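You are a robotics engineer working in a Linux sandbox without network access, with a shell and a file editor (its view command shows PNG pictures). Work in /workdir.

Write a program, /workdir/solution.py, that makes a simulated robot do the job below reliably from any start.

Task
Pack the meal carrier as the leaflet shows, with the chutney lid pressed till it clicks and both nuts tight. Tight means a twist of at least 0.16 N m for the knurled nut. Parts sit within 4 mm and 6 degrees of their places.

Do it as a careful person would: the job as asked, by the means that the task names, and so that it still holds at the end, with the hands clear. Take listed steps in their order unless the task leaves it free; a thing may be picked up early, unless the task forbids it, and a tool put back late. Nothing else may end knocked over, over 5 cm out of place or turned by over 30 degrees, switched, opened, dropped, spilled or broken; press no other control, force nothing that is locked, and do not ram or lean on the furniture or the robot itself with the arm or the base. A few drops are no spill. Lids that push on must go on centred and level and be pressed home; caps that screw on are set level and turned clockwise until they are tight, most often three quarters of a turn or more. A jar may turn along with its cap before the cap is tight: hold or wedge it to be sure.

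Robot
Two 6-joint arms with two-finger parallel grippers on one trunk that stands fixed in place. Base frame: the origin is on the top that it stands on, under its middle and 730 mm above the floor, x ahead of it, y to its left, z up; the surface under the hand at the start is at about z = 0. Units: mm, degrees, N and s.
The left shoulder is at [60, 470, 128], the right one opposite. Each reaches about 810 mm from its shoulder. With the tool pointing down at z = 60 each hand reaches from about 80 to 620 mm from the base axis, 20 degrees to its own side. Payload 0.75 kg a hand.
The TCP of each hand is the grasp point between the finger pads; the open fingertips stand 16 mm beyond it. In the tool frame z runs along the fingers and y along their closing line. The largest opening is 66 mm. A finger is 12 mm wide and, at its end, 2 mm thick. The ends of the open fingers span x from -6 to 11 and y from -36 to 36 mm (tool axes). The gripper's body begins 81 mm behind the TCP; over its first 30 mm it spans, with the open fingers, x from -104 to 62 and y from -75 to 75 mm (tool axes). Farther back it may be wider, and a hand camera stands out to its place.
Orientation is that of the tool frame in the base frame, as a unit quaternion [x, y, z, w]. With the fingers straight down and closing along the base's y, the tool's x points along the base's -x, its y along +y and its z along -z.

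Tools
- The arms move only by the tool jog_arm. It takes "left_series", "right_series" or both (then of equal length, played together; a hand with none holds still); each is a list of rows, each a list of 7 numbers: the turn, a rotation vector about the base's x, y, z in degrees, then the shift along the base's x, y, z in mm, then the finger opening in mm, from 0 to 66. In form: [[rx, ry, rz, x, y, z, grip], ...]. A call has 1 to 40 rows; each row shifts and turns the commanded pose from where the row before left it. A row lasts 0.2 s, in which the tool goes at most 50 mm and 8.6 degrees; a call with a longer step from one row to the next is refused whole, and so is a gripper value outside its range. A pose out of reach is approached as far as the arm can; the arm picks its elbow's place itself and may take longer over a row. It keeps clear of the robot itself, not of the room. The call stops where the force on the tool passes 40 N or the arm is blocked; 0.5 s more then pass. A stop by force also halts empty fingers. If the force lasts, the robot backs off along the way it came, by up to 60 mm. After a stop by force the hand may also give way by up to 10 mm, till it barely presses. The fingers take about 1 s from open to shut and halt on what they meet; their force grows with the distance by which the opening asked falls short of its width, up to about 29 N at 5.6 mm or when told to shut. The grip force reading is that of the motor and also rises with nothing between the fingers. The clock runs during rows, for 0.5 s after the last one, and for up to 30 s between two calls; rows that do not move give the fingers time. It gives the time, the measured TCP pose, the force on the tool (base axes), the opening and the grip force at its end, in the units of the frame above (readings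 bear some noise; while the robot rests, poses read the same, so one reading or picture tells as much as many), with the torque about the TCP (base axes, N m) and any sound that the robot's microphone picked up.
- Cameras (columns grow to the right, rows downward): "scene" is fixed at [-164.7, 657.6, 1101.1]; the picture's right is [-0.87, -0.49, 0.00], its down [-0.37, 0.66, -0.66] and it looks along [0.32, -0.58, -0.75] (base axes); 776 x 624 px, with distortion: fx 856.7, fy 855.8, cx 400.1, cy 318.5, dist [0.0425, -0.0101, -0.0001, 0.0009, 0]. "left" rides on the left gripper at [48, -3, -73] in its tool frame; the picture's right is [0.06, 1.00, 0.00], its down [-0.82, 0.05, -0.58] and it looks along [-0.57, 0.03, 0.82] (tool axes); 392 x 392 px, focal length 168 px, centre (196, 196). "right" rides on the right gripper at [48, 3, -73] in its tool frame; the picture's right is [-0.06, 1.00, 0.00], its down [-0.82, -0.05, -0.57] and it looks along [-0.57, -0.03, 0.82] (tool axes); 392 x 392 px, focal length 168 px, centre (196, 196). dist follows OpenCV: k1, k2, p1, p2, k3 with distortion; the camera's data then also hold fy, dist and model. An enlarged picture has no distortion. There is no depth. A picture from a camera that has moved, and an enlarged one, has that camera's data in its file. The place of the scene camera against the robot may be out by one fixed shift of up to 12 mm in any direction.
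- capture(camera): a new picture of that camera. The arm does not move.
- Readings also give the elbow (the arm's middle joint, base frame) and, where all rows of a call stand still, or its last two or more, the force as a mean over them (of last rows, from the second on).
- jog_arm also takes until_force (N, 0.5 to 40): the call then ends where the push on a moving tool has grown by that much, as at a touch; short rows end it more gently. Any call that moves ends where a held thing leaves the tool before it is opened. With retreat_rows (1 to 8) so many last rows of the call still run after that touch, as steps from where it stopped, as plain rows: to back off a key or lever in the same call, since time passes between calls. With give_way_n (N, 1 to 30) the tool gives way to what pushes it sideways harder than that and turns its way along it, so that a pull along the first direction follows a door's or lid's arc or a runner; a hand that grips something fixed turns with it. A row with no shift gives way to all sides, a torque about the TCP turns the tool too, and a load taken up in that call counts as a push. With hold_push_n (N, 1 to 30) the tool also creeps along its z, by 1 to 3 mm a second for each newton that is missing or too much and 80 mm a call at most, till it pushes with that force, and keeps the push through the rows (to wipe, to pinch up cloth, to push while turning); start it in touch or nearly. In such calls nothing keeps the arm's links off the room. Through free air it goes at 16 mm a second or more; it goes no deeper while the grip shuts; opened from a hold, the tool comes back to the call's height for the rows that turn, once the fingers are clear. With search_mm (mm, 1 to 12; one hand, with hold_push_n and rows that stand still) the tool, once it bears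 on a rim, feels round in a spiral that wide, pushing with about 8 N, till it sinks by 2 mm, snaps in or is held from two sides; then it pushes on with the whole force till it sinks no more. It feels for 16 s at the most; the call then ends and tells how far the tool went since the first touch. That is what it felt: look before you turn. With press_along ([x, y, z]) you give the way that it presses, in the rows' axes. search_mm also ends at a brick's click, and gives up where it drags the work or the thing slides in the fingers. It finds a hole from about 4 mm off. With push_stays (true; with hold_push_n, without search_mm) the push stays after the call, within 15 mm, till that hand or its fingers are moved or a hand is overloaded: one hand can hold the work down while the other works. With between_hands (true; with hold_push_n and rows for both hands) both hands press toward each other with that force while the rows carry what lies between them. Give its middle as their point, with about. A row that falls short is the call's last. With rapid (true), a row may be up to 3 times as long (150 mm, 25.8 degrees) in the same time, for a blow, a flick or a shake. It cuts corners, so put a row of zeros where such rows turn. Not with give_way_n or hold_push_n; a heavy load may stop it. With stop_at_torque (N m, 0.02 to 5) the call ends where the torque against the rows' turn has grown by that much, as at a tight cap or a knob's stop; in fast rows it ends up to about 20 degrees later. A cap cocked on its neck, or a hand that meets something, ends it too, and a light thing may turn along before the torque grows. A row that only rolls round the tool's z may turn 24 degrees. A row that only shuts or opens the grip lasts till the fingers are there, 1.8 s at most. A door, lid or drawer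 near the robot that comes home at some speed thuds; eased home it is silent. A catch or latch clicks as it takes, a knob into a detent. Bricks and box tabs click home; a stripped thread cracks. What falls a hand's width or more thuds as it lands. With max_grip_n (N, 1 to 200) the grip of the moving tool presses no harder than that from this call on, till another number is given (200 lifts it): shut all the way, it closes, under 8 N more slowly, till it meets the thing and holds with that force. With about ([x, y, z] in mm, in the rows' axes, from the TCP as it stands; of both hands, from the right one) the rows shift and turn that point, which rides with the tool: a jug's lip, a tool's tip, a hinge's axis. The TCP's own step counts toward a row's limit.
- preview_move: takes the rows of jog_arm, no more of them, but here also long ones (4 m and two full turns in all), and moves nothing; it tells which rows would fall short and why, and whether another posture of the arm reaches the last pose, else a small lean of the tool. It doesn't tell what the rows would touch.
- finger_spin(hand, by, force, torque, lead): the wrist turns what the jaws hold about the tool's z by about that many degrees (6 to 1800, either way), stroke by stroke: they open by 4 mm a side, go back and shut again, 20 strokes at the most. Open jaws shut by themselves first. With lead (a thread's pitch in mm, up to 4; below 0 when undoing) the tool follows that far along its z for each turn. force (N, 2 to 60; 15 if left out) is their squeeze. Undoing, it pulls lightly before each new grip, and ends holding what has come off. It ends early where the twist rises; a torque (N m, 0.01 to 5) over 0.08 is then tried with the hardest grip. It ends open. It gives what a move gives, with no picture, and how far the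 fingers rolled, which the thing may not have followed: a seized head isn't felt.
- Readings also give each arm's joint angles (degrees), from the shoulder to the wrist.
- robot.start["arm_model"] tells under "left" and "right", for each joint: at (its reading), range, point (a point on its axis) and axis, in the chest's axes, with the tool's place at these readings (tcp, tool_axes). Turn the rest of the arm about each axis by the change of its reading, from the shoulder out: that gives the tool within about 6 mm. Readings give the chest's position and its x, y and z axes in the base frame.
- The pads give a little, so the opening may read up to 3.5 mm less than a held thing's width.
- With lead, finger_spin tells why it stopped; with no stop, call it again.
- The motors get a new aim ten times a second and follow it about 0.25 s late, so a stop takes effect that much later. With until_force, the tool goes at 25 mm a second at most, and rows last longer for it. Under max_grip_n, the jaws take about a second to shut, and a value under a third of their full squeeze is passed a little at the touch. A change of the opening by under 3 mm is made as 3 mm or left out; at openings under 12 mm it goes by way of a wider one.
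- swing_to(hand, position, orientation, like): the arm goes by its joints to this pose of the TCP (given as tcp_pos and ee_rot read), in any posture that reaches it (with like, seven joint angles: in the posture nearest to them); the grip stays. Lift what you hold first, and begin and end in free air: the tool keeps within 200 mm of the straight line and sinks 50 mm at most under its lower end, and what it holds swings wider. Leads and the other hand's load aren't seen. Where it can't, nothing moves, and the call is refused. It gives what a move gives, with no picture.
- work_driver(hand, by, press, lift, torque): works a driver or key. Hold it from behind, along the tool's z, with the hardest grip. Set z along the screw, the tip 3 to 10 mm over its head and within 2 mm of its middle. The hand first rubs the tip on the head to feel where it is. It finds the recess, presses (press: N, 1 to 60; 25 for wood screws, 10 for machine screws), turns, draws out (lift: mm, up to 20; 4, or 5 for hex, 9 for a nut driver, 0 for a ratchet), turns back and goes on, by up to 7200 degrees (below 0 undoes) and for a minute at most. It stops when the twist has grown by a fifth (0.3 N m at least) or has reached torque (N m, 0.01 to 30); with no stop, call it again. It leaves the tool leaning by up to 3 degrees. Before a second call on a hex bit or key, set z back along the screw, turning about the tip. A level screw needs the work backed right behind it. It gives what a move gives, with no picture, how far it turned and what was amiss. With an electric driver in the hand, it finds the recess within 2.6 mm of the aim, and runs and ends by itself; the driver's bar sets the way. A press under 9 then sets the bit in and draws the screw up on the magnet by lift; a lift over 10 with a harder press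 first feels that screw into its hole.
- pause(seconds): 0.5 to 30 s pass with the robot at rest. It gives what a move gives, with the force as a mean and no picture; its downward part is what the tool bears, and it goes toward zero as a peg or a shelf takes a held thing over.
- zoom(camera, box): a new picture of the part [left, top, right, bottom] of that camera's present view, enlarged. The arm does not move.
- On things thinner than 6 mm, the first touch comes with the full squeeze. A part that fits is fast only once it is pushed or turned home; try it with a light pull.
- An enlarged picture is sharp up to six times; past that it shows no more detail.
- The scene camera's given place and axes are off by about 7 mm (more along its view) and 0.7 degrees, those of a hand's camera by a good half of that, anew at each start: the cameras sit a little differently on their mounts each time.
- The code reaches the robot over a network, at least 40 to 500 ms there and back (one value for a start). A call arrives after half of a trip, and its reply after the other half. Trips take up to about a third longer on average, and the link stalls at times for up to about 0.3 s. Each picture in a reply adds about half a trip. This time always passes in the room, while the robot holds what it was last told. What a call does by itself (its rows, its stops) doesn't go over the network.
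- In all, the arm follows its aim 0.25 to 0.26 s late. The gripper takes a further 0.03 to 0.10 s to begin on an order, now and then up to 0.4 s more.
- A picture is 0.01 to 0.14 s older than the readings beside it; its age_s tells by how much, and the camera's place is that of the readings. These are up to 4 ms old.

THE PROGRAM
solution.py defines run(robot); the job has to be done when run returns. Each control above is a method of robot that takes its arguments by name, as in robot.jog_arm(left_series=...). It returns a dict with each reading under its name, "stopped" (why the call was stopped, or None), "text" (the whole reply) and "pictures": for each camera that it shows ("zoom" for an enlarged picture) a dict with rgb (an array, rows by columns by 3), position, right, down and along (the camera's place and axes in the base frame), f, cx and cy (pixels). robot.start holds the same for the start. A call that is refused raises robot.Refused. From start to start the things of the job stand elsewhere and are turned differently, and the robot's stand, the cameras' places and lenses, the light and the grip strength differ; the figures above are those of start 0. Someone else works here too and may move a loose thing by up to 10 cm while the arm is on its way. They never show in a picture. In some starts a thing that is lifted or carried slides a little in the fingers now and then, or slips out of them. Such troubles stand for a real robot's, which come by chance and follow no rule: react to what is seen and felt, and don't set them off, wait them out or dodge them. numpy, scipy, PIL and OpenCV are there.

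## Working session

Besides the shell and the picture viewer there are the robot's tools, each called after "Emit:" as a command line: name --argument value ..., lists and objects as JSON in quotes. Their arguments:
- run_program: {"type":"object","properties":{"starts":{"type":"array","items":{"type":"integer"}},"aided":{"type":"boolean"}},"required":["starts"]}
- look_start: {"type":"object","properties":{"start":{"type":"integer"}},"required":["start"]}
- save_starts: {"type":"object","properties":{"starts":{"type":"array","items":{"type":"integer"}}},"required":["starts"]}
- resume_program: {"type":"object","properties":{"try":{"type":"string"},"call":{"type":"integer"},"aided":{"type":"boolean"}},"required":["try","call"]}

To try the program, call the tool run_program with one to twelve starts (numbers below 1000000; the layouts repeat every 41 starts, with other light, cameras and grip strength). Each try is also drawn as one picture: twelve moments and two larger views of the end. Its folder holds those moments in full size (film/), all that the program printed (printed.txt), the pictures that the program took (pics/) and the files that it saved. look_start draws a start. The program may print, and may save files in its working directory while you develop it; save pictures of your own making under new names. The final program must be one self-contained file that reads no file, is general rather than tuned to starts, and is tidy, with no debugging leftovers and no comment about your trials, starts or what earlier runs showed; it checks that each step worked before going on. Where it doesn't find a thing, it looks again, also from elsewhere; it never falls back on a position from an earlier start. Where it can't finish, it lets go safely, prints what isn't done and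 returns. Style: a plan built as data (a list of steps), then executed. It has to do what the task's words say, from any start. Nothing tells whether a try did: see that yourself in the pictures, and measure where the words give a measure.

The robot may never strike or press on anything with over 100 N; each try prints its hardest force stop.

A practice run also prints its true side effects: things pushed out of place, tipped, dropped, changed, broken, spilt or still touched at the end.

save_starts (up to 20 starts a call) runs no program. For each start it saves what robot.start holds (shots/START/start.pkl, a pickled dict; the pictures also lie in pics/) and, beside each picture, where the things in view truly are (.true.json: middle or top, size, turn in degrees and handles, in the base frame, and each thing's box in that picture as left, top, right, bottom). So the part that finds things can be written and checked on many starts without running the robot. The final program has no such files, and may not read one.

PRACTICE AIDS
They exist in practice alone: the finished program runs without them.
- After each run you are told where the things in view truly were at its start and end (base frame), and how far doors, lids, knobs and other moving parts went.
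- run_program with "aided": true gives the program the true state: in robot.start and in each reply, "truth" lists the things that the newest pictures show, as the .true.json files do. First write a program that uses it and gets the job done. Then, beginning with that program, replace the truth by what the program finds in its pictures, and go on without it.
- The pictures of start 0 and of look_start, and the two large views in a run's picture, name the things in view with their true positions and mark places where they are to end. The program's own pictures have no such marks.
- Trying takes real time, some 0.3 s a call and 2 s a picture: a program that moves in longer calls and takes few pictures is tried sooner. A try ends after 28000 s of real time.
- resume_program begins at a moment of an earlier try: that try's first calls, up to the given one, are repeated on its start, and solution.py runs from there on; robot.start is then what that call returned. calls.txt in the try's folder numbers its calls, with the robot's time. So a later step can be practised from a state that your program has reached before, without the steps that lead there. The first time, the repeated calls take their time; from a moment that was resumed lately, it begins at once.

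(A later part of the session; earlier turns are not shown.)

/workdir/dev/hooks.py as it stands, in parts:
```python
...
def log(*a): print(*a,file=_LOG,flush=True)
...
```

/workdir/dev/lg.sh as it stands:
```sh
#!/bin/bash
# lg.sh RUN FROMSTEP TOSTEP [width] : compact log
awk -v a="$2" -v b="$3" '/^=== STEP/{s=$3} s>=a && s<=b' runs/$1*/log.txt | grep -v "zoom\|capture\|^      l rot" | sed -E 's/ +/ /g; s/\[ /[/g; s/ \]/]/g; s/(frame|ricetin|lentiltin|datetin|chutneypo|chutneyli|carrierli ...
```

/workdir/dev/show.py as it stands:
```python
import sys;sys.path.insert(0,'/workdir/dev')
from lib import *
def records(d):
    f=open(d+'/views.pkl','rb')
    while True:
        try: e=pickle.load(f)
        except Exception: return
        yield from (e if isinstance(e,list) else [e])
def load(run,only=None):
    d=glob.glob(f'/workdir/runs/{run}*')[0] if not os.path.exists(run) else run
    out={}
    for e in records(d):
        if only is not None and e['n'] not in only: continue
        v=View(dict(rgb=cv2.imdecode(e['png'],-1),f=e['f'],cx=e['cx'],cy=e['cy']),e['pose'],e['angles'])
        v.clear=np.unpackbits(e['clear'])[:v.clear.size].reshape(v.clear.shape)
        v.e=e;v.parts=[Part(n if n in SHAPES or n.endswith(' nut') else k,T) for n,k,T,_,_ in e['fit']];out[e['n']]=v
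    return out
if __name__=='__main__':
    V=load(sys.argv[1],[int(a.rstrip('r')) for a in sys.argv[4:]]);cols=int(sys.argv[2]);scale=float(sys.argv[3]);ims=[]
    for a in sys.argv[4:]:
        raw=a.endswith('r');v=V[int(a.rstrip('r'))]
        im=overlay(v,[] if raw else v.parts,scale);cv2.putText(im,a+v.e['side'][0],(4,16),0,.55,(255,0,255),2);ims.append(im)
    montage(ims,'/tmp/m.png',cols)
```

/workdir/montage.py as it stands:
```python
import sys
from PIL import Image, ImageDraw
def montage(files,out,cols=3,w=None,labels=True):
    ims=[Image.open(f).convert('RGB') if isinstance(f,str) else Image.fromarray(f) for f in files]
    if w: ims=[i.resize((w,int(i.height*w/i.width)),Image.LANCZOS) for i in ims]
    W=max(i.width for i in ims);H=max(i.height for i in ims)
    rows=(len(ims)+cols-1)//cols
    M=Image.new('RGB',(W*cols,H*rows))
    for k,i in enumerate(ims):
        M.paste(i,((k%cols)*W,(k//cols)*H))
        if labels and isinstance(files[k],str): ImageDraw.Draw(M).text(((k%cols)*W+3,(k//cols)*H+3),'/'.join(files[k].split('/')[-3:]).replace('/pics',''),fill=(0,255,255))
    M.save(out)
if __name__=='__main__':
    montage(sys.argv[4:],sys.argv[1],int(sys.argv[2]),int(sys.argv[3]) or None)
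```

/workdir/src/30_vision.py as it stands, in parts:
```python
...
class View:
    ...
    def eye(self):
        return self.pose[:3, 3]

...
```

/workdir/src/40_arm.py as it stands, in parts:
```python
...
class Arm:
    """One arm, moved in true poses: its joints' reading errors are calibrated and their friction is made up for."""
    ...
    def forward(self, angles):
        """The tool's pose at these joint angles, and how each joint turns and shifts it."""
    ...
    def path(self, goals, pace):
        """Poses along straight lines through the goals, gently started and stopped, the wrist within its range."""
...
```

```bash
cd /workdir; for s in 1 2 4 5 7 8 10 12; do echo "== $s"; grep -h '^torque' runs/017_start$s/log.txt | awk '{printf "%s ", $2} END{print ""}'; grep -i 'heard' runs/017_start$s/log.txt | head -5; cat runs/017_start$s/printed.txt | head -20; done
```

```text
== 1
0.060 0.117 0.127 0.143 0.133 0.190 0.220 0.220 0.283 0.180 0.217 0.210 0.240 0.280 
 #280 t=455 jog r 4  [224.8, -52.1, 146.2] F [-2.0, -3.6, 0.7] w 0.0 17.0  ['heard: snap'] 
put on lentil tin: the right arm was stopped (stopped in row 6 (right hand): the held thing left the tool; the commanded pose is now the measured one)
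The meal carrier is packed.
calls 696 pics 226 cpu 161
== 2
0.207 0.203 0.273 0.143 0.187 0.203 0.240 0.277 
 #368 t=634 jog r 10 {'hold_push_n': 15} [225.9, -40.6, 146.0] F [-1.3, -0.6, 16.4] w 0.0 19.7  ['heard: snap'] [-0.16, 0.0, -0.05]
put on chutney lid: the chutney lid could not be lined up
put on chutney lid: the chutney lid could not be lined up
put on carrier lid: the carrier lid caught on something
put on carrier lid: the carrier lid could not be lined up
put on carrier lid: the right arm was stopped (stopped in row 8 (right hand): the held thing left the tool; the commanded pose is now the measured one)
The meal carrier is packed.
calls 866 pics 290 cpu 195
== 4
0.150 0.207 0.197 0.253 0.200 0.200 0.217 0.260 
 #307 t=502 jog r 10 {'hold_push_n': 15} [224.9, -46.9, 144.5] F [-1.3, 0.2, 16.0] w 0.0 15.6  ['heard: snap'] [-0.17, 0.01, -0.01]
The meal carrier is packed.
calls 694 pics 229 cpu 166
== 5
0.173 0.193 0.230 0.247 0.253 0.137 0.123 0.173 0.207 0.240 0.267 
 #283 t=471 jog r 10 {'hold_push_n': 15} [225.3, -52.9, 147.0] F [0.3, -0.2, 16.3] w 0.0 25.5  ['heard: snap'] [-0.13, -0.02, 0.0]
The meal carrier is packed.
calls 654 pics 217 cpu 145
== 7
0.207 0.217 0.247 0.313 0.183 0.237 0.227 0.270 
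 #402 t=670 jog r 3  [230.3, -40.2, 143.1] F [-0.7, -0.1, -0.5] w 0.0 23.6  ['heard: snap'] 
put on chutney lid: the chutney lid could not be lined up
put on chutney lid: the chutney lid could not be lined up
The meal carrier is packed.
calls 772 pics 249 cpu 173
== 8
0.140 0.167 0.203 0.223 0.297 0.173 0.180 0.237 0.263 
 #477 t=685 jog r 10 {'hold_push_n': 15} [229.4, -47.5, 143.9] F [-0.1, 0.2, 16.7] w 0.0 25.4  ['heard: snap'] [-0.18, -0.01, 0.0]
put on chutney pot: the chutney pot could not be lined up
put on chutney pot: the chutney pot could not be lined up
put on chutney lid: the chutney lid could not be lined up
The meal carrier is packed.
calls 845 pics 265 cpu 179
== 10
0.167 0.210 0.230 0.220 0.277 0.147 0.200 0.207 0.237 0.293 
 #275 t=529 jog r 10 {'hold_push_n': 15} [217.6, -45.3, 143.9] F [0.4, -0.8, 15.6] w 0.0 23.6  ['heard: snap'] [-0.13, 0.05, -0.02]
put on lentil tin: the right arm was stopped (stopped in row 5 (right hand): the held thing left the tool; the commanded pose is now the measured one)
The meal carrier is packed.
calls 654 pics 214 cpu 153
== 12
0.153 0.200 0.203 0.217 0.247 0.240 0.320 0.127 0.173 0.200 0.227 0.270 
 #297 t=548 jog l 5  [224.8, -43.1, 140.8] F [-0.4, 1.8, 2.2] w 35.0 12.1  ['heard: snap'] 
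put on chutney lid: the chutney lid could not be lined up
The meal carrier is packed.
calls 713 pics 237 cpu 159
```

```bash
cd /workdir; awk '/^=== STEP/{s=$3} s==7' runs/017_start7/log.txt | grep -v zoom | sed -E 's/ +/ /g; s/\[ /[/g' | cut -c1-170 | sed -n 18,110p
```

```text
 #244 t=451 jog l 5 [236.3, -39.4, 148.8] F [0.8, -0.2, -0.3] w 34.6 12.7 
 #245 t=453 jog l 3 [237.3, -39.0, 148.7] F [-0.3, 1.2, -0.3] w 34.6 13.0 
 #246 t=454 jog l 3 [237.5, -40.7, 149.5] F [1.3, -3.2, 1.7] w 34.6 12.2 
 #247 t=455 jog l 3 [237.1, -39.8, 148.6] F [1.0, -1.6, 0.3] w 34.6 12.9 
reach 4 calls within 0.6 miss [-0.2 0.3 0.4 1.1] lean 0.4
 #249 capture left 
watch chutney lid [-1.6 -0.2 122.5] tilt [0.4 0.8] yaw 90.5 | r:frame=0.85/479 r:ricetin=0.86/278 r:lentiltin=0.93/298 r:datetin=0.87/619 r:chutneypo=0.92/86 r:chutneyli=
 truth [-1. 0.4 123. ] tilt 0 yaw 8.0
 l rot [-0.1 0.1 -0.3] mm [-0.4 -0.6 0.6] r rot [0.2 0. -0.1] mm [0.1 -0.3 0.1] slip rot [0.2 -0.4 0. ] mm [-0.1 0.3 0.1]
 #250 t=459 jog l 3 [236.0, -39.7, 148.7] F [0.5, -1.6, -0.7] w 34.6 12.4 
 #251 t=460 jog l 3 [237.8, -40.8, 148.4] F [2.6, -5.4, 0.0] w 34.6 13.1 
 #252 t=461 jog l 3 [236.7, -38.6, 147.9] F [1.3, -0.8, -0.3] w 34.6 12.3 
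 #253 t=463 jog l 3 [237.8, -41.2, 147.8] F [1.9, -5.4, 1.4] w 34.6 12.9 
 #254 t=464 jog l 3 [235.8, -39.0, 147.1] F [-1.4, 0.7, -0.1] w 34.6 12.2 
 #255 t=466 jog l 4 [237.3, -40.7, 148.0] F [1.4, -4.6, 1.1] w 34.6 12.8 
 #256 t=467 jog l 3 [237.3, -40.6, 147.9] F [1.1, -4.8, 0.7] w 34.6 13.3 
reach 7 calls within 0.6 miss [-0. -0.2 0.4 2.3] lean 0.9
 #258 capture left 
watch chutney lid [-2.1 0.5 121.9] tilt [0.8 0.3] yaw 90.1 | r:frame=0.88/481 r:ricetin=0.87/279 r:lentiltin=0.92/300 r:datetin=0.89/618 r:chutneypo=0.90/85 r:chutneyli=0
 truth [-2. 1.4 122. ] tilt 1 yaw 8.0
 l rot [0. 0. -0.1] mm [0.1 -0.3 -0.1] r rot [0.1 -0. -0.1] mm [-0. -0. -0.1] slip rot [-0. -0. -0.] mm [0. 0. 0.]
 #259 t=470 jog l 4 [234.6, -38.9, 149.6] F [1.8, -3.0, 0.2] w 34.6 12.5 
 #260 t=472 jog l 4 [237.0, -38.8, 149.7] F [1.6, -0.9, 0.7] w 34.6 12.6 
 #261 t=473 jog l 3 [237.4, -41.8, 150.4] F [1.4, -4.9, 0.8] w 34.6 12.6 
 #262 t=474 jog l 3 [236.2, -39.4, 149.4] F [-0.9, 1.5, -2.1] w 34.6 12.3 
 #263 t=476 jog l 3 [236.2, -39.5, 149.6] F [0.1, 0.0, -0.1] w 34.6 12.3 
 #264 t=477 jog l 3 [236.5, -40.6, 150.0] F [0.5, -3.5, -0.6] w 34.6 12.8 
 #265 t=478 jog l 3 [237.0, -41.3, 150.3] F [1.8, -4.3, 0.9] w 34.6 12.7 
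reach 7 calls within 0.6 miss [0.4 -0.1 1. -0.3] lean 1.3
 #267 capture left 
watch chutney lid [-1.8 1.4 124.6] tilt [1.4 -0.3] yaw 89.7 | r:frame=0.90/481 r:ricetin=0.89/278 r:lentiltin=0.93/300 r:datetin=0.90/618 r:chutneypo=0.87/88 r:chutneyli=
 truth [-1. 2.4 124. ] tilt 2 yaw 7.0
 l rot [-0. -0. -0.] mm [-0. 0. 0.2] r rot [0. 0. 0.] mm [0. -0. -0.] slip rot [-0.1 -0. -0. ] mm [-0. -0. 0.]
 #268 t=481 jog l 4 [234.7, -38.9, 149.8] F [0.1, -0.7, 0.2] w 34.6 12.4 
 #269 t=483 jog l 4 [236.2, -40.4, 150.4] F [1.3, -2.7, 0.3] w 34.6 12.6 
 #270 t=484 jog l 3 [236.7, -40.6, 150.7] F [1.1, -3.7, 1.0] w 34.6 12.8 
reach 3 calls within 0.6 miss [0.1 0.2 0.4 -0.6] lean 1.6
 #272 capture left 
watch chutney lid [-1.8 0.8 125. ] tilt [1.4 -0.1] yaw 89.9 | r:frame=0.88/481 r:ricetin=0.87/279 r:lentiltin=0.93/300 r:datetin=0.89/617 r:chutneypo=0.90/90 r:chutneyli=
 truth [-1. 1.4 125. ] tilt 2 yaw 8.0
 l rot [-0. 0. 0.] mm [-0.2 -0.3 -0.3] r rot [0. 0. -0.] mm [0. -0. 0.] slip rot [0.1 0.2 0. ] mm [-0.1 0. -0. ]
 #273 t=487 jog l 3 [235.8, -40.0, 150.6] F [0.9, -2.4, -0.6] w 34.6 12.7 
 #274 t=489 jog l 3 [235.6, -41.5, 150.0] F [1.0, -3.5, -0.2] w 34.6 12.1 
 #275 t=490 jog l 3 [236.0, -40.5, 149.6] F [1.6, -3.1, 0.5] w 34.6 12.4 
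 #276 t=491 jog l 3 [236.0, -40.6, 149.6] F [3.1, -6.0, 0.8] w 34.6 12.9 
 #277 t=493 jog l 3 [236.0, -40.7, 148.9] F [2.2, -5.4, 1.1] w 34.6 12.8 
 #278 t=494 jog l 3 [235.6, -39.1, 148.4] F [0.3, -1.2, -1.0] w 34.6 13.2 
 #279 t=495 jog l 3 [236.3, -40.9, 149.0] F [2.5, -5.8, 1.1] w 34.6 12.3 
reach 7 calls within 0.6 miss [-0.1 0.2 0.5 0.8] lean 1.9
 #281 capture left 
watch chutney lid [-1.5 0.9 123.5] tilt [2.1 -0.2] yaw 90.0 | r:frame=0.88/481 r:ricetin=0.87/278 r:lentiltin=0.93/300 r:datetin=0.90/617 r:chutneypo=0.89/87 r:chutneyli=
 truth [-1. 1.4 123. ] tilt 2 yaw 8.0
 l rot [0. -0. -0.] mm [-0. 0.2 0.1] r rot [0. -0. -0.] mm [-0. 0. -0.] slip rot [0. -0.1 -0. ] mm [0.1 0. 0. ]
 #282 t=499 jog l 4 [235.2, -38.6, 152.4] F [-0.2, -0.1, -0.8] w 34.6 12.9 
 #283 t=500 jog l 4 [236.5, -40.1, 152.8] F [-0.8, 0.0, -1.0] w 34.6 12.8 
 #284 t=502 jog l 4 [236.1, -39.1, 151.5] F [-0.4, 1.7, -1.9] w 34.6 12.6 
 #285 t=503 jog l 3 [236.8, -40.8, 152.4] F [2.5, -5.4, 0.1] w 34.6 12.8 
 #286 t=504 jog l 3 [236.9, -39.8, 152.3] F [1.2, -0.8, -0.7] w 34.6 12.6 
reach 5 calls within 0.6 miss [0.1 0. -0.4 -2.2] lean 0.9
 #288 capture left 
watch chutney lid [-1.5 0.8 126.9] tilt [0.7 -0.8] yaw 89.9 | r:frame=0.89/481 r:ricetin=0.88/278 r:lentiltin=0.93/300 r:datetin=0.89/619 r:chutneypo=0.93/94 r:chutneyli=
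 truth [-1. 1.4 127. ] tilt 2 yaw 8.0
 l rot [0. 0. 0.] mm [0.2 0.1 -0. ] r rot [0. 0. 0.] mm [0. -0. 0.] slip rot [-0.1 0.1 0. ] mm [-0.2 -0.1 -0. ]
TROUBLE Trouble('the chutney lid could not be lined up')
RECOVER
=== STEP 7 put on chutney lid from call 288 cpu 86 wall 873 rss 263
 #289 t=508 jog l 8 [237.2, -41.0, 194.8] F [-0.1, 1.0, -1.3] w 34.6 13.3 
 #290 t=510 jog l 4 [235.5, -40.1, 209.8] F [-0.8, 0.7, -0.5] w 34.6 12.6 
watch chutney lid [-0.2 1.1 184.3] tilt [0.4 -0.3] yaw 90.0 | r:frame=0.89/427 r:ricetin=0.89/242 r:lentiltin=0.91/263 r:datetin=0.89/568 r:chutneypo=0.96/122 r:chutneyli
 truth [0. 1.4 184. ] tilt 1 yaw 8.0
 l rot [-0.1 0. 0. ] mm [0.6 0.3 -0.5] r rot [0. 0.1 0. ] mm [0. -0.1 0.1] slip rot [-0.3 -0.2 -0. ] mm [0.1 -0.2 0. ]
 #293 t=514 jog l 8 [234.0, -38.2, 158.1] F [-1.5, 3.2, -1.6] w 34.6 12.8 
 #294 t=516 jog l 4 [235.7, -39.3, 152.0] F [-1.1, 3.0, -2.2] w 34.6 13.0 
 #295 t=517 jog l 4 [237.8, -41.6, 152.8] F [1.4, -2.4, -0.1] w 34.6 13.2 
 #296 t=519 jog l 4 [237.8, -38.8, 151.8] F [-0.7, 2.1, -1.6] w 34.6 12.5 
 #297 t=520 jog l 4 [237.9, -39.5, 152.0] F [-0.9, 0.0, -0.8] w 34.6 12.4 
reach 4 calls within 0.6 miss [-0.2 -0.1 -0.3 -2.4] lean 0.8
 #299 capture left 
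watch chutney lid [-2.3 -0.5 126.2] tilt [0.6 0.1] yaw 90.2 | r:frame=0.90/480 r:ricetin=0.87/280 r:lentiltin=0.93/298 r:datetin=0.89/622 r:chutneypo=0.94/95 r:chutneyli=
 truth [-2. 0.4 126. ] tilt 1 yaw 8.0
 l rot [0.1 -0. -0. ] mm [-0.6 -0.5 0.6] r rot [-0. -0. -0.] mm [-0. 0. -0.1] slip rot [0.4 0.1 -0. ] mm [-0. 0.2 -0. ]
 #300 t=523 jog l 4 [235.9, -40.7, 152.3] F [1.6, -4.4, 0.4] w 34.6 12.6 
 #301 t=525 jog l 4 [237.2, -40.5, 152.5] F [2.6, -5.4, 0.0] w 34.6 12.5 
 #302 t=526 jog l 4 [236.5, -40.0, 152.4] F [0.2, -0.3, -0.4] w 34.6 13.2 
 #303 t=528 jog l 3 [236.7, -40.6, 153.0] F [2.9, -6.0, 0.2] w 34.6 12.8 
reach 4 calls within 0.6 miss [0.1 0.5 0.2 -2.8] lean 0.8
 #305 capture left 
watch chutney lid [-1.3 1. 127.2] tilt [0.7 -0.5] yaw 90.0 | r:frame=0.91/481 r:ricetin=0.88/278 r:lentiltin=0.94/299 r:datetin=0.88/619 r:chutneypo=0.90/94 r:chutneyli=0
 truth [-1. 1.4 127. ] tilt 1 yaw 8.0
 l rot [-0. -0. -0.1] mm [0. 0.1 0.1] r rot [0. 0. 0.] mm [0. -0. 0.] slip rot [-0.2 0.1 -0. ] mm [-0.1 -0. 0.1]
 #306 t=531 jog l 4 [234.8, -39.3, 152.9] F [1.9, -4.2, -0.7] w 34.6 12.5 
 #307 t=533 jog l 4 [236.6, -40.5, 153.1] F [1.8, -1.8, -0.7] w 34.6 13.0 
 #308 t=534 jog l 4 [237.0, -39.1, 151.8] F [0.0, -1.1, -1.5] w 34.6 12.1 
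```

```bash
cd /workdir; cat dev/lib.py | head -60; cat > /tmp/chk.py <<'E'
import sys,re;sys.path.insert(0,'/workdir/dev')
from show import *
run=sys.argv[1];lo,hi=int(sys.argv[2]),int(sys.argv[3])
d=glob.glob(f'/workdir/runs/{run}*')[0]
st=pickle.load(open(d+'/states.pkl','rb'));S=st[max(st)]
arms={}
for s,dd in S['arms'].items():
    a=arms[s]=Arm.__new__(Arm);a.__dict__.update(dd)
jogs={}
for l in open(d+'/log.txt'):
    m=re.match(r' #(\d+) t=\d+ \w+ ([lr]) .*?\[([-\d.]+), ([-\d.]+), ([-\d.]+)\] F (\[.*?\])',l)
    if m: jogs[int(m[1])]=(m[2],np.array([float(m[i]) for i in (3,4,5)]),m[6])
for e in records(d):
    if lo<=e['n']<=hi:
        k=max([n for n in jogs if n<e['n'] and jogs[n][0]==e['side'][0]],default=None)
        if k and e['n']-k<3: print(e['n'],e['side'][0],(arms[e['side']].forward(e['angles'])[0][:3,3]-jogs[k][1]).round(1),jogs[k][1],jogs[k][2])
E
python /tmp/chk.py 017_start7 150 340
```

```text
import glob,sys,pickle,os
_root='/workdir'
sys.path.insert(0,_root)
for _f in sorted(glob.glob(_root+'/src/*.py')): exec(compile(open(_f).read(),_f,'exec'))
from montage import montage
np.set_printoptions(precision=2,suppress=True,linewidth=200)
KIND={'meal carrier frame':'frame','rice meal tin':'rice tin','lentil meal tin':'lentil tin','date meal tin':'date tin','meal carrier lid':'carrier lid','carrying handle':'handle','chutney pot':'chutney pot','chutney lid':'chutney lid','knurled nut':'nut','carrier spoon':'spoon'}
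def true_parts(truth):
    out=[]
    for t in truth:
        if t['name'] not in KIND: continue
        T=upright([*t['centre'][:2],t['foot_top_z'][0]],t['yaw'])
        if 'frame' in t['name']: T=T@shift(y=13.6)
        out.append(Part(KIND[t['name']],place=T))
    return out
def overlay(view,parts,scale=1.5,screens=(),col=(0,255,0)):
    im=cv2.resize(view.rgb,None,fx=scale,fy=scale,interpolation=cv2.INTER_CUBIC)
    if not parts: return im
    f=Fit([view],parts,[Freedom([view],view.eye,1,1)],screens)
    for _,_,px,_,_ in f.samples(4):
        for u in px: cv2.circle(im,(int((u[0]*scale-.5)*16),int((u[1]*scale-.5)*16)),9,col,-1,cv2.LINE_AA,4)
    return im
def tool_read(r,h): return pose(Rotation.from_quat(r[h+'_ee_rot']).as_matrix(),r[h+'_tcp_pos'])
def plot(Y,title='',w=450,h=300):
    Y=np.array(Y,float).reshape(len(Y),-1);im=np.full((h,w,3),255,np.uint8);lo,hi=Y.min(),Y.max();hi+=1e-9
    fy=lambda y:int(h-12-(y-lo)/(hi-lo)*(h-36));st=10**np.floor(np.log10((hi-lo)/2));st*=2 if (hi-lo)/st>10 else 1
    for g in np.arange(np.ceil(lo/st),hi/st)*st: cv2.line(im,(0,fy(g)),(w,fy(g)),(215,215,215));cv2.putText(im,'%.3g'%g,(0,fy(g)),0,.35,(0,0,0))
    for y,c in zip(Y.T,[(0,0,220),(230,120,0),(0,160,0),(220,0,0),(150,0,200),(100,100,100)]):
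        P=np.array([(int(30+i*(w-40)/max(1,len(y)-1)),fy(v)) for i,v in enumerate(y)]);cv2.polylines(im,[P],False,c,1,cv2.LINE_AA)
        for p in P: cv2.circle(im,tuple(map(int,p)),2,c,-1)
    cv2.putText(im,title,(30,14),0,.45,(0,0,0));return im
153 l [ 0.7 -0.2 -1.1] [241.1   5.6 226.8] [1.8, -6.0, 0.9]
159 l [ 0.2  0.1 -0.1] [239.9  10.  190.8] [0.8, -2.7, 0.7]
162 l [0.5 0.2 0. ] [239.2   8.9 190.5] [2.0, -3.3, 0.2]
165 l [0.2 0.2 0.4] [238.8   9.9 170.1] [1.3, -2.8, -0.7]
168 l [0.2 0.5 0.3] [238.5  10.5 139.3] [0.7, 1.2, -4.8]
172 l [0.1 0.2 0. ] [239.4   9.3 135.4] [1.6, -1.8, 1.2]
177 l [ 1.8 -0.4 -0.6] [235.3 116.  275.3] [0.3, 0.6, 0.6]
179 l [ 2.  -1.1 -0.1] [322.4 121.3 147.3] [3.0, -3.6, 0.7]
183 l [ 2.1 -1.1 -0.3] [321.8 120.8  67.3] [2.9, -1.6, -1.1]
187 l [ 2.  -1.4 -0.2] [322.6 118.8  37.2] [-0.7, 1.0, 0.4]
194 l [ 1.6 -0.7 -0.2] [237.1 -45.8 207.9] [0.9, -0.2, -0.9]
199 l [ 1.9 -0.4  0.1] [237.4 -42.3 139.8] [1.8, -2.9, 1.3]
203 l [ 1.5 -0.4  0. ] [236.7 -43.2 140.1] [0.6, -1.6, 0.7]
208 l [ 1.7 -0.5 -0.2] [236.7 -43.4 140. ] [1.8, -5.4, 0.5]
217 l [ 1.9 -0.5 -0.4] [235.6 -43.4 138.3] [1.2, -3.8, 0.3]
220 l [ 1.5 -0.7 -0. ] [235.  -40.7 127.7] [1.1, -1.4, -0.8]
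226 l [ 1.9 -0.4 -0.1] [234.5 -40.7 125.3] [-0.8, 1.7, -0.7]
231 l [ 1.6 -0.4 -0.5] [237.3 114.7 280.1] [1.4, -1.6, 2.3]
233 l [ 0.1  0.1 -0.2] [218.2 113.  146.9] [-0.1, -1.6, -0.6]
235 l [ 0.   0.2 -0.2] [221.9 110.8  62.5] [0.8, -0.9, -1.0]
237 l [-0.   0.  -0.2] [222.6 110.5  28.4] [0.9, -0.1, -1.1]
242 l [ 1.7 -0.7 -0.2] [238.2 -43.5 197.1] [0.8, -2.7, -0.6]
249 l [ 1.7 -0.4 -0.3] [237.1 -39.8 148.6] [1.0, -1.6, 0.3]
258 l [ 1.9 -0.4 -0.4] [237.3 -40.6 147.9] [1.1, -4.8, 0.7]
267 l [ 1.7 -0.3 -0. ] [237.  -41.3 150.3] [1.8, -4.3, 0.9]
272 l [ 1.8 -0.8 -0.3] [236.7 -40.6 150.7] [1.1, -3.7, 1.0]
281 l [ 1.5 -0.4 -0.1] [236.3 -40.9 149. ] [2.5, -5.8, 1.1]
288 l [ 1.8 -1.   0.2] [236.9 -39.8 152.3] [1.2, -0.8, -0.7]
292 l [ 2.1 -0.5 -0.3] [235.5 -40.1 209.8] [-0.8, 0.7, -0.5]
299 l [ 1.6 -0.6 -0. ] [237.9 -39.5 152. ] [-0.9, 0.0, -0.8]
305 l [ 1.9 -0.7 -0.1] [236.7 -40.6 153. ] [2.9, -6.0, 0.2]
313 l [ 1.8 -0.3 -0.1] [236.8 -40.7 153.1] [2.0, -3.2, -1.4]
319 l [ 2.1 -0.5 -0.1] [236.6 -40.  152.4] [1.2, -3.2, -1.4]
324 l [ 1.9 -0.4  0.1] [236.5 -40.1 152.2] [0.6, -3.2, -1.2]
332 l [ 1.9 -1.   0.1] [237.3 -40.1 154.9] [1.6, -3.3, -0.3]
336 l [ 1.5 -0.8 -0.2] [235.8 -40.1 211. ] [0.7, -1.7, -1.2]
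```

```bash
cd /workdir; cat > /tmp/chk2.py <<'E'
import sys,re;sys.path.insert(0,'/workdir/dev')
from show import *
for run in sys.argv[1:]:
  d=glob.glob(f'/workdir/runs/{run}')[0]
  st=pickle.load(open(d+'/states.pkl','rb'));S=st[max(st)]
  arms={}
  for s,dd in S['arms'].items():
    a=arms[s]=Arm.__new__(Arm);a.__dict__.update(dd)
  jogs={}
  for l in open(d+'/log.txt'):
    m=re.match(r' #(\d+) t=\d+ \w+ ([lr]) .*?\[([-\d.]+), ([-\d.]+), ([-\d.]+)\] F (\[.*?\])',l)
    if m: jogs[int(m[1])]=(m[2],np.array([float(m[i]) for i in (3,4,5)]),m[6])
  D={'left':[],'right':[]}
  for e in records(d):
        k=max([n for n in jogs if n<e['n'] and jogs[n][0]==e['side'][0]],default=None)
        if k and e['n']-k<3:
            T=arms[e['side']].forward(e['angles'])[0];D[e['side']].append((T,T[:3,3]-jogs[k][1]))
  for s,L in D.items():
    A=np.vstack([np.c_[np.eye(3),T[:3,:3]] for T,_ in L]);b=np.concatenate([x for _,x in L])
    x=np.linalg.lstsq(A,b,rcond=None)[0];r=(b-A@x).reshape(-1,3)
    print(run,s,len(L),'base',x[:3],'tool',x[3:],'rms before',np.sqrt((b.reshape(-1,3)**2).mean(0)),'after',r.std(0),'max',abs(r).max(0))
E
python /tmp/chk2.py 017_start7 017_start8 017_start2 017_start12 017_start1 017_start4; python - <<'E'
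import pickle
s=pickle.load(open('/workdir/shots/7/start.pkl','rb'))
print([k for k in s]); print(s['chest position'],s['chest axes'])
print({k:v for k,v in s['pictures']['left'].items() if k!='rgb'})
E
```

```text
017_start7 left 73 base [ 0.57 -1.02 -0.93] tool [ 0.28  1.15 -0.9 ] rms before [1.46 0.85 0.29] after [0.25 0.2  0.23] max [1.34 0.82 1.21]
017_start7 right 72 base [0.32 0.87 0.07] tool [ 0.52 -0.87  0.12] rms before [0.82 0.45 0.27] after [0.19 0.23 0.21] max [0.63 1.04 0.96]
017_start8 left 84 base [ 0.85 -0.99 -0.99] tool [ 0.86  0.98 -1.05] rms before [1.62 0.65 0.27] after [0.17 0.22 0.18] max [0.48 1.27 0.49]
017_start8 right 69 base [0.14 0.84 0.22] tool [ 0.28 -0.95  0.16] rms before [0.76 0.48 0.31] after [0.18 0.17 0.29] max [0.49 0.67 1.64]
017_start2 left 75 base [ 0.81  0.6  -0.93] tool [ 0.95 -0.58 -0.63] rms before [0.64 1.44 0.63] after [0.19 0.21 0.27] max [0.67 0.72 1.18]
017_start2 right 94 base [-0.78  0.12 -0.02] tool [-0.57  0.06  0.06] rms before [0.71 0.6  0.27] after [0.22 0.2  0.29] max [0.81 0.9  2.19]
017_start12 left 64 base [-0.39  1.18 -1.11] tool [-0.39 -1.07 -0.73] rms before [1.15 1.14 0.4 ] after [0.14 0.18 0.27] max [0.36 0.47 1.34]
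017_start12 right 75 base [-0.54 -0.71  0.13] tool [-0.47  0.9  -0.03] rms before [1.05 0.36 0.28] after [0.17 0.19 0.21] max [0.47 0.47 0.88]
017_start1 left 56 base [-1.01  0.3  -0.87] tool [-1.18 -0.3  -0.66] rms before [1.21 0.55 0.27] after [0.24 0.14 0.2 ] max [0.86 0.42 0.78]
017_start1 right 80 base [ 0.47 -0.85 -0.06] tool [ 0.5   0.81 -0.3 ] rms before [0.38 1.05 0.31] after [0.17 0.17 0.19] max [0.44 0.45 0.68]
017_start4 left 62 base [ 0.61 -0.96 -1.07] tool [ 0.63  1.02 -0.95] rms before [1.29 0.73 0.38] after [0.14 0.16 0.2 ] max [0.34 0.42 0.64]
017_start4 right 73 base [0.28 0.9  0.06] tool [ 0.16 -0.65  0.09] rms before [0.72 0.62 0.17] after [0.15 0.15 0.17] max [0.55 0.43 0.53]
['stopped', 'text', 'clock', 'left_tcp_pos', 'left_ee_rot', 'left_force', 'left_ft_torque', 'left_gripper_width', 'left_grasp_force', 'left_joint angles', 'left_elbow', 'right_tcp_pos', 'right_ee_rot', 'right_force', 'right_ft_torque', 'right_gripper_width', 'right_grasp_force', 'right_joint angles', 'right_elbow', 'chest position', 'chest axes', 'pictures', 'arm_model']
[-0.1, -0.2, 127.9] [[1.0, -0.0002, 0.0], [0.0002, 1.0, 0.0], [0.0, 0.0, 1.0]]
{'position': array([241. ,  12.5, 290.4]), 'right': array([-0.0535,  0.9984,  0.0164]), 'down': array([0.8216, 0.0347, 0.569 ]), 'along': array([ 0.5677,  0.0438, -0.8222]), 'f': 168.2, 'cx': 196.0, 'cy': 196.0, 'age_s': 0.094}
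```

```bash
cd /workdir; dev/lg.sh 017_start2 9 9 200 | grep -v '^ #.* [345] \[' | sed -E 's/\| r:.*l:/|.. l:/; s/\| l:fr.*(l:lid=[^ ]*).*(r:lid=[^ ]*)/| \1 \2/' | cut -c1-150 | head -120
```

```text
=== STEP 9 put on carrier lid from call 372 cpu 101 wall 1105 rss 263
 #373 t=653 r 35 [384, -366.6, 140.4] F [4.2, 2.8, 0.3] w 66.0 0.0 
locate carrier lid True r:lid.92/444 rot [0. 0. -0.1] mm [0.1 -0.3 0.6] at [380.8 -361.8 4.6] tilt [0. 0.] yaw -91.6
 #375 t=656 r 9 [378.1, -365.3, 58.5] F [1.2, -0.1, -0.9] w 66.0 0.0 
reach 2 calls within 2 miss [0.2 -0.3 0.9 1.3] lean 0.7
locate carrier lid True r:lid.92/455 rot [0. 0. 0.1] mm [0.5 -0. -0.4] at [381.3 -361.9 4.2] tilt [0. 0.] yaw -91.5
 #378 t=660 r 8 [381.9, -366.2, 24.1] F [0.6, 0, -0.4] w 65.9 0.1 
reach 2 calls within 1.2 miss [0.1 -0.8 -0.1 0.6] lean 0.3
locate carrier lid True r:lid.93/432 rot [0. 0. 0.] mm [0. 0.2 -0.2] at [381.3 -361.7 3.9] tilt [0. 0.] yaw -91.5
reach 0 calls within 1.2 miss [-0.1 -0.4 0. 0.6] lean 0.3
 #381 t=664 r 2 {'max_grip_n': 200} [382.5, -365.2, 24.3] F [-0.6, 0.4, 0.7] w 42.9 26.2 [0, -0.13, 0.01]
 #382 t=666 r 8 [384.6, -365.7, 63.4] F [0.8, -0.8, -0.5] w 42.9 26.5 
 #383 t=674 r 33 [230.4, -34.5, 197.5] F [0, -1.4, -2.5] w 42.9 26.4 
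watch carrier lid [-0.7 -8. 176.9] tilt [-1.2 -1.4] yaw 179.2 | l:fr.62/446 l:ri.72/195 l:le.80/228 l:da.78/412 l:pot.43/43 l:cap.58/70 l:lid.74/359 r
 truth [0. -5.6 174.] tilt 1 yaw -180.0
reach 1 calls within 0.6 miss [-0.3 -0.5 0. 0.5] lean 0.2
watch carrier lid [0.5 -0.6 173.1] tilt [-0.1 -0.] yaw -179.7 | l:fr.63/455 l:ri.73/196 l:le.81/231 l:da.75/418 l:pot.76/45 l:cap.64/79 l:lid.71/352 r
 truth [1. 2.4 171.] tilt 1 yaw -179.0
reach 4 calls within 0.6 miss [-0.2 0.1 -0.3 -0.9] lean 1.0
watch carrier lid [0.9 -1. 174.2] tilt [-1.1 0.5] yaw -179.9 | l:fr.64/454 l:ri.73/191 l:le.77/231 l:da.77/421 l:pot.75/44 l:cap.67/79 l:lid.71/342 r:
 truth [2. 1.4 172.] tilt 1 yaw -179.0
reach 6 calls within 0.6 miss [0.1 0.2 0.2 -0.7] lean 2.1
watch carrier lid [0.8 -1.6 174.6] tilt [-2. 1.] yaw 180.0 | l:fr.64/450 l:ri.71/190 l:le.79/231 l:da.75/422 l:pot.78/44 l:cap.68/79 l:lid.66/331 r:fr
 truth [1. 2.4 170.] tilt 2 yaw -179.0
reach 4 calls within 0.6 miss [-0. -0.2 -0.1 -1.1] lean 0.7
watch carrier lid [0.3 -0.5 174.4] tilt [0.4 0.5] yaw -179.8 | l:fr.64/455 l:ri.72/191 l:le.80/231 l:da.77/421 l:pot.75/44 l:cap.68/79 l:lid.68/343 r:
 truth [1. 2.4 171.] tilt 1 yaw -179.0
 #410 t=708 r 8 [229.2, -43.6, 189.3] F [-0.2, -4.5, 6.2] w 43.0 25.4 
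watch carrier lid [-0.1 -0.9 169.7] tilt [-0.6 2.9] yaw 179.8 | l:fr.66/446 l:ri.73/201 l:le.80/232 l:da.75/418 l:pot.81/46 l:cap.64/76 l:lid.69/336 r
 truth [1. 3.4 165.] tilt 3 yaw -180.0
reach 4 calls within 0.6 miss [0.2 0.1 0.5 0.5] lean 0.3
 #417 t=718 r 9 [227.8, -44, 189.7] F [-1.3, -3.3, 11.8] w 43.0 25.8 
watch carrier lid [1.2 -0.2 169.7] tilt [-0.6 2.4] yaw -179.3 | l:fr.62/446 l:ri.74/201 l:le.80/232 l:da.76/420 l:pot.80/46 l:cap.68/79 l:lid.68/336 r
 truth [2. 3.4 165.] tilt 3 yaw -179.0
reach 6 calls within 0.6 miss [0.3 0.3 0.3 3.9] lean 0.6
 #426 t=732 r 8 [227.3, -43.4, 189.8] F [-1.4, -5.7, 13.6] w 43.0 25.7 
watch carrier lid [1.6 -0.3 169.8] tilt [-0.5 1.3] yaw -179.8 | l:fr.65/446 l:ri.71/202 l:le.81/232 l:da.78/418 l:pot.82/46 l:cap.64/75 l:lid.67/348 r
 truth [2. 3.4 166.] tilt 2 yaw -179.0
 #432 t=740 r 6 [228.4, -41.6, 190.7] F [0.7, 1.4, -0.2] w 43.0 25.7 
 #433 t=742 r 6 [229, -41.8, 192.1] F [0.7, 2.6, 1.9] w 43.0 26.4 
reach 8 calls within 0.6 miss [-0.2 -0.2 -0.3 5.4] lean 0.5
 #437 t=748 r 7 [228.7, -41.9, 185.2] F [0.3, -2.4, 10.7] w 43.7 25.9 
watch carrier lid [1. -1.5 162.6] tilt [-6.5 1.3] yaw -179.0 | l:fr.63/455 l:ri.75/202 l:le.79/234 l:da.76/401 l:pot.77/45 l:cap.55/60 l:lid.67/358 r:
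 truth [1. 2.4 150.] tilt 6 yaw -179.0
 #440 t=752 r 7 [226.5, -42.9, 193.2] F [0.5, 0.6, 2.7] w 43.7 26.0 
reach 10 calls within 0.6 miss [-0.3 0.3 0.4 5.9] lean 0.2
TROUBLE Trouble('the carrier lid caught on something')
RECOVER
=== STEP 9 put on carrier lid from call 449 cpu 114 wall 1320 rss 263
watch carrier lid [0.3 0.7 177.4] tilt [-0.4 -0.5] yaw 179.9 | l:fr.65/454 l:ri.73/189 l:le.78/223 l:da.75/425 l:pot.83/42 l:cap.70/79 l:lid.74/336 r:
 truth [1. 3.4 176.] tilt 0 yaw -180.0
reach 4 calls within 0.6 miss [0.3 -0.3 -0.2 2.5] lean 1.2
watch carrier lid [0.7 -1.1 171.1] tilt [-0.8 -1.3] yaw 179.8 | l:fr.61/439 l:ri.75/198 l:le.79/233 l:da.77/409 l:pot.80/40 l:cap.53/67 l:lid.73/363 r
 truth [1. 1.4 169.] tilt 1 yaw -180.0
reach 4 calls within 0.6 miss [0.2 0.1 0.3 2.3] lean 1.5
watch carrier lid [0.9 -0.8 171.2] tilt [-0.9 -1.4] yaw 179.8 | l:fr.64/440 l:ri.73/198 l:le.79/231 l:da.78/409 l:pot.82/39 l:cap.63/67 l:lid.72/357 r
 truth [2. 2.4 168.] tilt 1 yaw -180.0
reach 8 calls within 0.6 miss [0.2 0.6 -0.1 1.9] lean 1.0
watch carrier lid [1.6 0.3 170.9] tilt [-1.2 0.2] yaw 179.7 | l:fr.63/448 l:ri.75/200 l:le.77/231 l:da.76/415 l:pot.81/39 l:cap.63/73 l:lid.72/356 r:f
 truth [2. 2.4 168.] tilt 1 yaw -180.0
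reach 2 calls within 0.6 miss [0.2 -0.1 0.3 1.3] lean 1.1
watch carrier lid [1.1 -0.8 172.4] tilt [-0.8 0.6] yaw -179.8 | l:fr.64/445 l:ri.72/197 l:le.78/232 l:da.79/414 l:pot.75/43 l:cap.63/77 l:lid.74/356 r
 truth [2. 1.4 169.] tilt 1 yaw -180.0
reach 3 calls within 0.6 miss [-0.1 0.5 -0.2 2.1] lean 1.1
watch carrier lid [1.2 -0.9 171.3] tilt [-0.8 0.7] yaw -179.8 | l:fr.64/445 l:ri.73/201 l:le.75/231 l:da.76/414 l:pot.77/38 l:cap.62/74 l:lid.74/358 r
 truth [2. 1.4 168.] tilt 1 yaw -180.0
reach 4 calls within 0.6 miss [0.1 -0.3 -0.2 0.7] lean 1.3
watch carrier lid [0.9 -1.1 172.6] tilt [-0.7 1.2] yaw 179.8 | l:fr.63/445 l:ri.72/198 l:le.78/231 l:da.78/417 l:pot.77/38 l:cap.58/79 l:lid.72/347 r:
 truth [2. 1.4 169.] tilt 2 yaw -180.0
TROUBLE Trouble('the carrier lid could not be lined up')
RECOVER
=== STEP 9 put on carrier lid from call 491 cpu 123 wall 1416 rss 263
watch carrier lid [1.2 0.2 182.] tilt [-0.1 0.3] yaw 179.6 | l:fr.65/441 l:ri.72/188 l:le.75/221 l:da.74/433 l:pot.75/39 l:cap.64/76 l:lid.72/321 r:fr
 truth [2. 3.4 179.] tilt 1 yaw -179.0
reach 1 calls within 0.6 miss [-0.2 -0.3 0.4 1.3] lean 0.1
watch carrier lid [0.2 -0.5 172.3] tilt [-0. -0.1] yaw -179.3 | l:fr.64/447 l:ri.76/198 l:le.80/233 l:da.80/413 l:pot.82/43 l:cap.62/73 l:lid.73/357 r
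 truth [1. 2.4 170.] tilt 1 yaw -179.0
reach 4 calls within 0.6 miss [-0. -0.4 -0. -2.] lean 1.1
watch carrier lid [0.1 -0.5 175.2] tilt [-0.4 1.1] yaw 179.7 | l:fr.64/458 l:ri.73/191 l:le.75/231 l:da.75/424 l:pot.74/38 l:cap.65/79 l:lid.70/338 r:
 truth [1. 2.4 172.] tilt 1 yaw -179.0
 #506 t=837 r 8 [227.9, -42.4, 183.6] F [0.5, 1.6, 1.4] w 0.0 20.1 STOP stopped in row 8 (right hand): the held thing left the tool; the commanded pos
TROUBLE Trouble('the right arm was stopped (stopped in row 8 (right hand): the held thing left the tool; the commanded pose is now the measured one)')
RECOVER
 #507 t=839 r 2 {'max_grip_n': 200} [244.2, -46.7, 186.6] F [5.1, 0.6, 4.8] w 50.5 0.0 [0.04, -0.03, 0]
 #508 t=842 r 9 [227, -41.2, 220.2] F [-0.1, -0.6, -1.6] w 51.4 0.1 
 #509 t=844 r 6 [226.5, -41, 241.4] F [-1.1, -1.7, -1.5] w 51.4 0.2 
 #510 t=847 r 11 [225.3, -204.9, 273.9] F [-1.5, -0.5, 0.4] w 66.0 0.1 
watch carrier lid [-4.2 -0.6 142.3] tilt [-18.2 -1.8] yaw 179.1 | l:fr.71/497 l:ri.71/221 l:le.74/252 l:da.38/355 l:pot.21/7 l:lid.66/406 r:fr.87/440 
 truth [-6. -1.6 115.] tilt 19 yaw 179.0
=== STEP 9 put on carrier lid from call 512 cpu 129 wall 1472 rss 263
 #513 t=853 r 11 [238.9, -35.1, 221.6] F [0.7, 1, -0.5] w 66.0 0.0 
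locate carrier lid True r:lid.92/478 rot [0.1 0.3 0.] mm [1.1 -1.4 -0.1] at [230.4 -37.7 144.5] tilt [18.4 2.2] yaw -0.1
reach 1 calls within 2 miss [0.1 -1. 0.7 1.9] lean 0.4
locate carrier lid True r:lid.88/410 rot [0.1 0.1 0.1] mm [-0.1 -0.1 0.2] at [230.3 -37.8 144.7] tilt [18.4 2.2] yaw -0.0
 #517 t=858 r 7 [241.3, -36.7, 162.4] F [1.7, 3.2, 1.1] w 66.0 0.0 
reach 2 calls within 1.2 miss [-0.1 -0.6 -0.2 0.5] lean 0.4
locate carrier lid True r:lid.84/416 rot [0.3 0. -0.1] mm [0. -0.2 -0.3] at [230.4 -38. 144.4] tilt [18.5 1.9] yaw -0.0
reach 0 calls within 1.2 miss [-0.3 0.5 -0.8 0.5] lean 0.4
 #520 t=861 r 2 {'max_grip_n': 200} [239.8, -36.7, 163.1] F [1.6, 3.3, 0.7] w 42.9 26.0 [0.02, -0.07, -0.03]
 #521 t=864 r 8 [240, -36.2, 195.8] F [2.7, 3.5, 1.1] w 42.9 26.2 
 #522 t=866 r 8 [226, -34.4, 204.8] F [1.6, 4.5, 1.5] w 42.9 25.2 
watch carrier lid [3.7 -5.9 183.2] tilt [-0. -0.3] yaw 179.8 | l:fr.67/447 l:ri.69/197 l:le.80/215 l:da.36/420 l:pot.62/36 l:cap.56/79 l:lid.69/320 r:
 truth [4. -4.6 182.] tilt 1 yaw -179.0
reach 4 calls within 0.6 miss [-0.1 -0.4 0.3 -1.] lean 0.3
watch carrier lid [0.2 -0.5 174.6] tilt [0.1 0.4] yaw 180.0 | l:fr.70/457 l:ri.72/196 l:le.81/223 l:da.36/421 l:pot.57/37 l:cap.62/79 l:lid.72/340 r:f
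 truth [1. 0.4 173.] tilt 1 yaw -179.0
 #532 t=880 r 8 [229.4, -39.6, 177.6] F [-0.2, 0.9, -2.6] w 42.9 26.3 
watch carrier lid [-0. -1.8 156.5] tilt [0.1 0.5] yaw 179.6 | l:fr.68/474 l:ri.71/206 l:le.78/259 l:da.41/399 l:pot.55/37 l:cap.57/43 l:lid.73/358 r:f
 truth [1. 0.4 154.] tilt 1 yaw -179.0
reach 3 calls within 1.2 miss [0.4 -0.3 -0. -1.8] lean 0.5
 #538 t=888 r 7 [228.7, -41.3, 157.9] F [1.1, 3.5, -2.1] w 43.1 26.2 
watch carrier lid [-0. 1. 135.3] tilt [-3. 1.] yaw 179.6 | l:fr.65/488 l:ri.73/213 l:le.78/271 l:da.40/323 l:lid.69/366 r:fr.51/22 r:da.51/53 r:lid.90
 truth [-0.7 2.4 131.] tilt 3 yaw -180.0
reach 3 calls within 1.2 miss [-0.4 -1.1 0.2 -1.3] lean 0.4
 #544 t=897 r 6 [227.5, -40.6, 153.6] F [0.5, 2.6, -2.7] w 43.1 26.0 
watch carrier lid [0.8 1.3 130.5] tilt [-0.1 -0.6] yaw 179.6 | l:fr.72/488 l:ri.70/216 l:le.70/266 l:da.58/227 l:lid.73/367 r:fr.64/24 r:le.79/5 r:da.
 truth [0.3 1.4 131.] tilt 0 yaw -180.0
 #547 t=900 r 2 {'max_grip_n': 200} [227.3, -41, 153.8] F [1, 2.3, 1.2] w 51.1 0.1 [0.04, 0.06, -0.05]
 #548 t=902 r 6 [227.2, -41.3, 181.4] F [1.3, 1.4, -0.4] w 51.1 0.0 
 #549 t=906 r 15 [224.8, -201, 273.9] F [-0.3, -1.7, -0.8] w 66.0 0.1 
```

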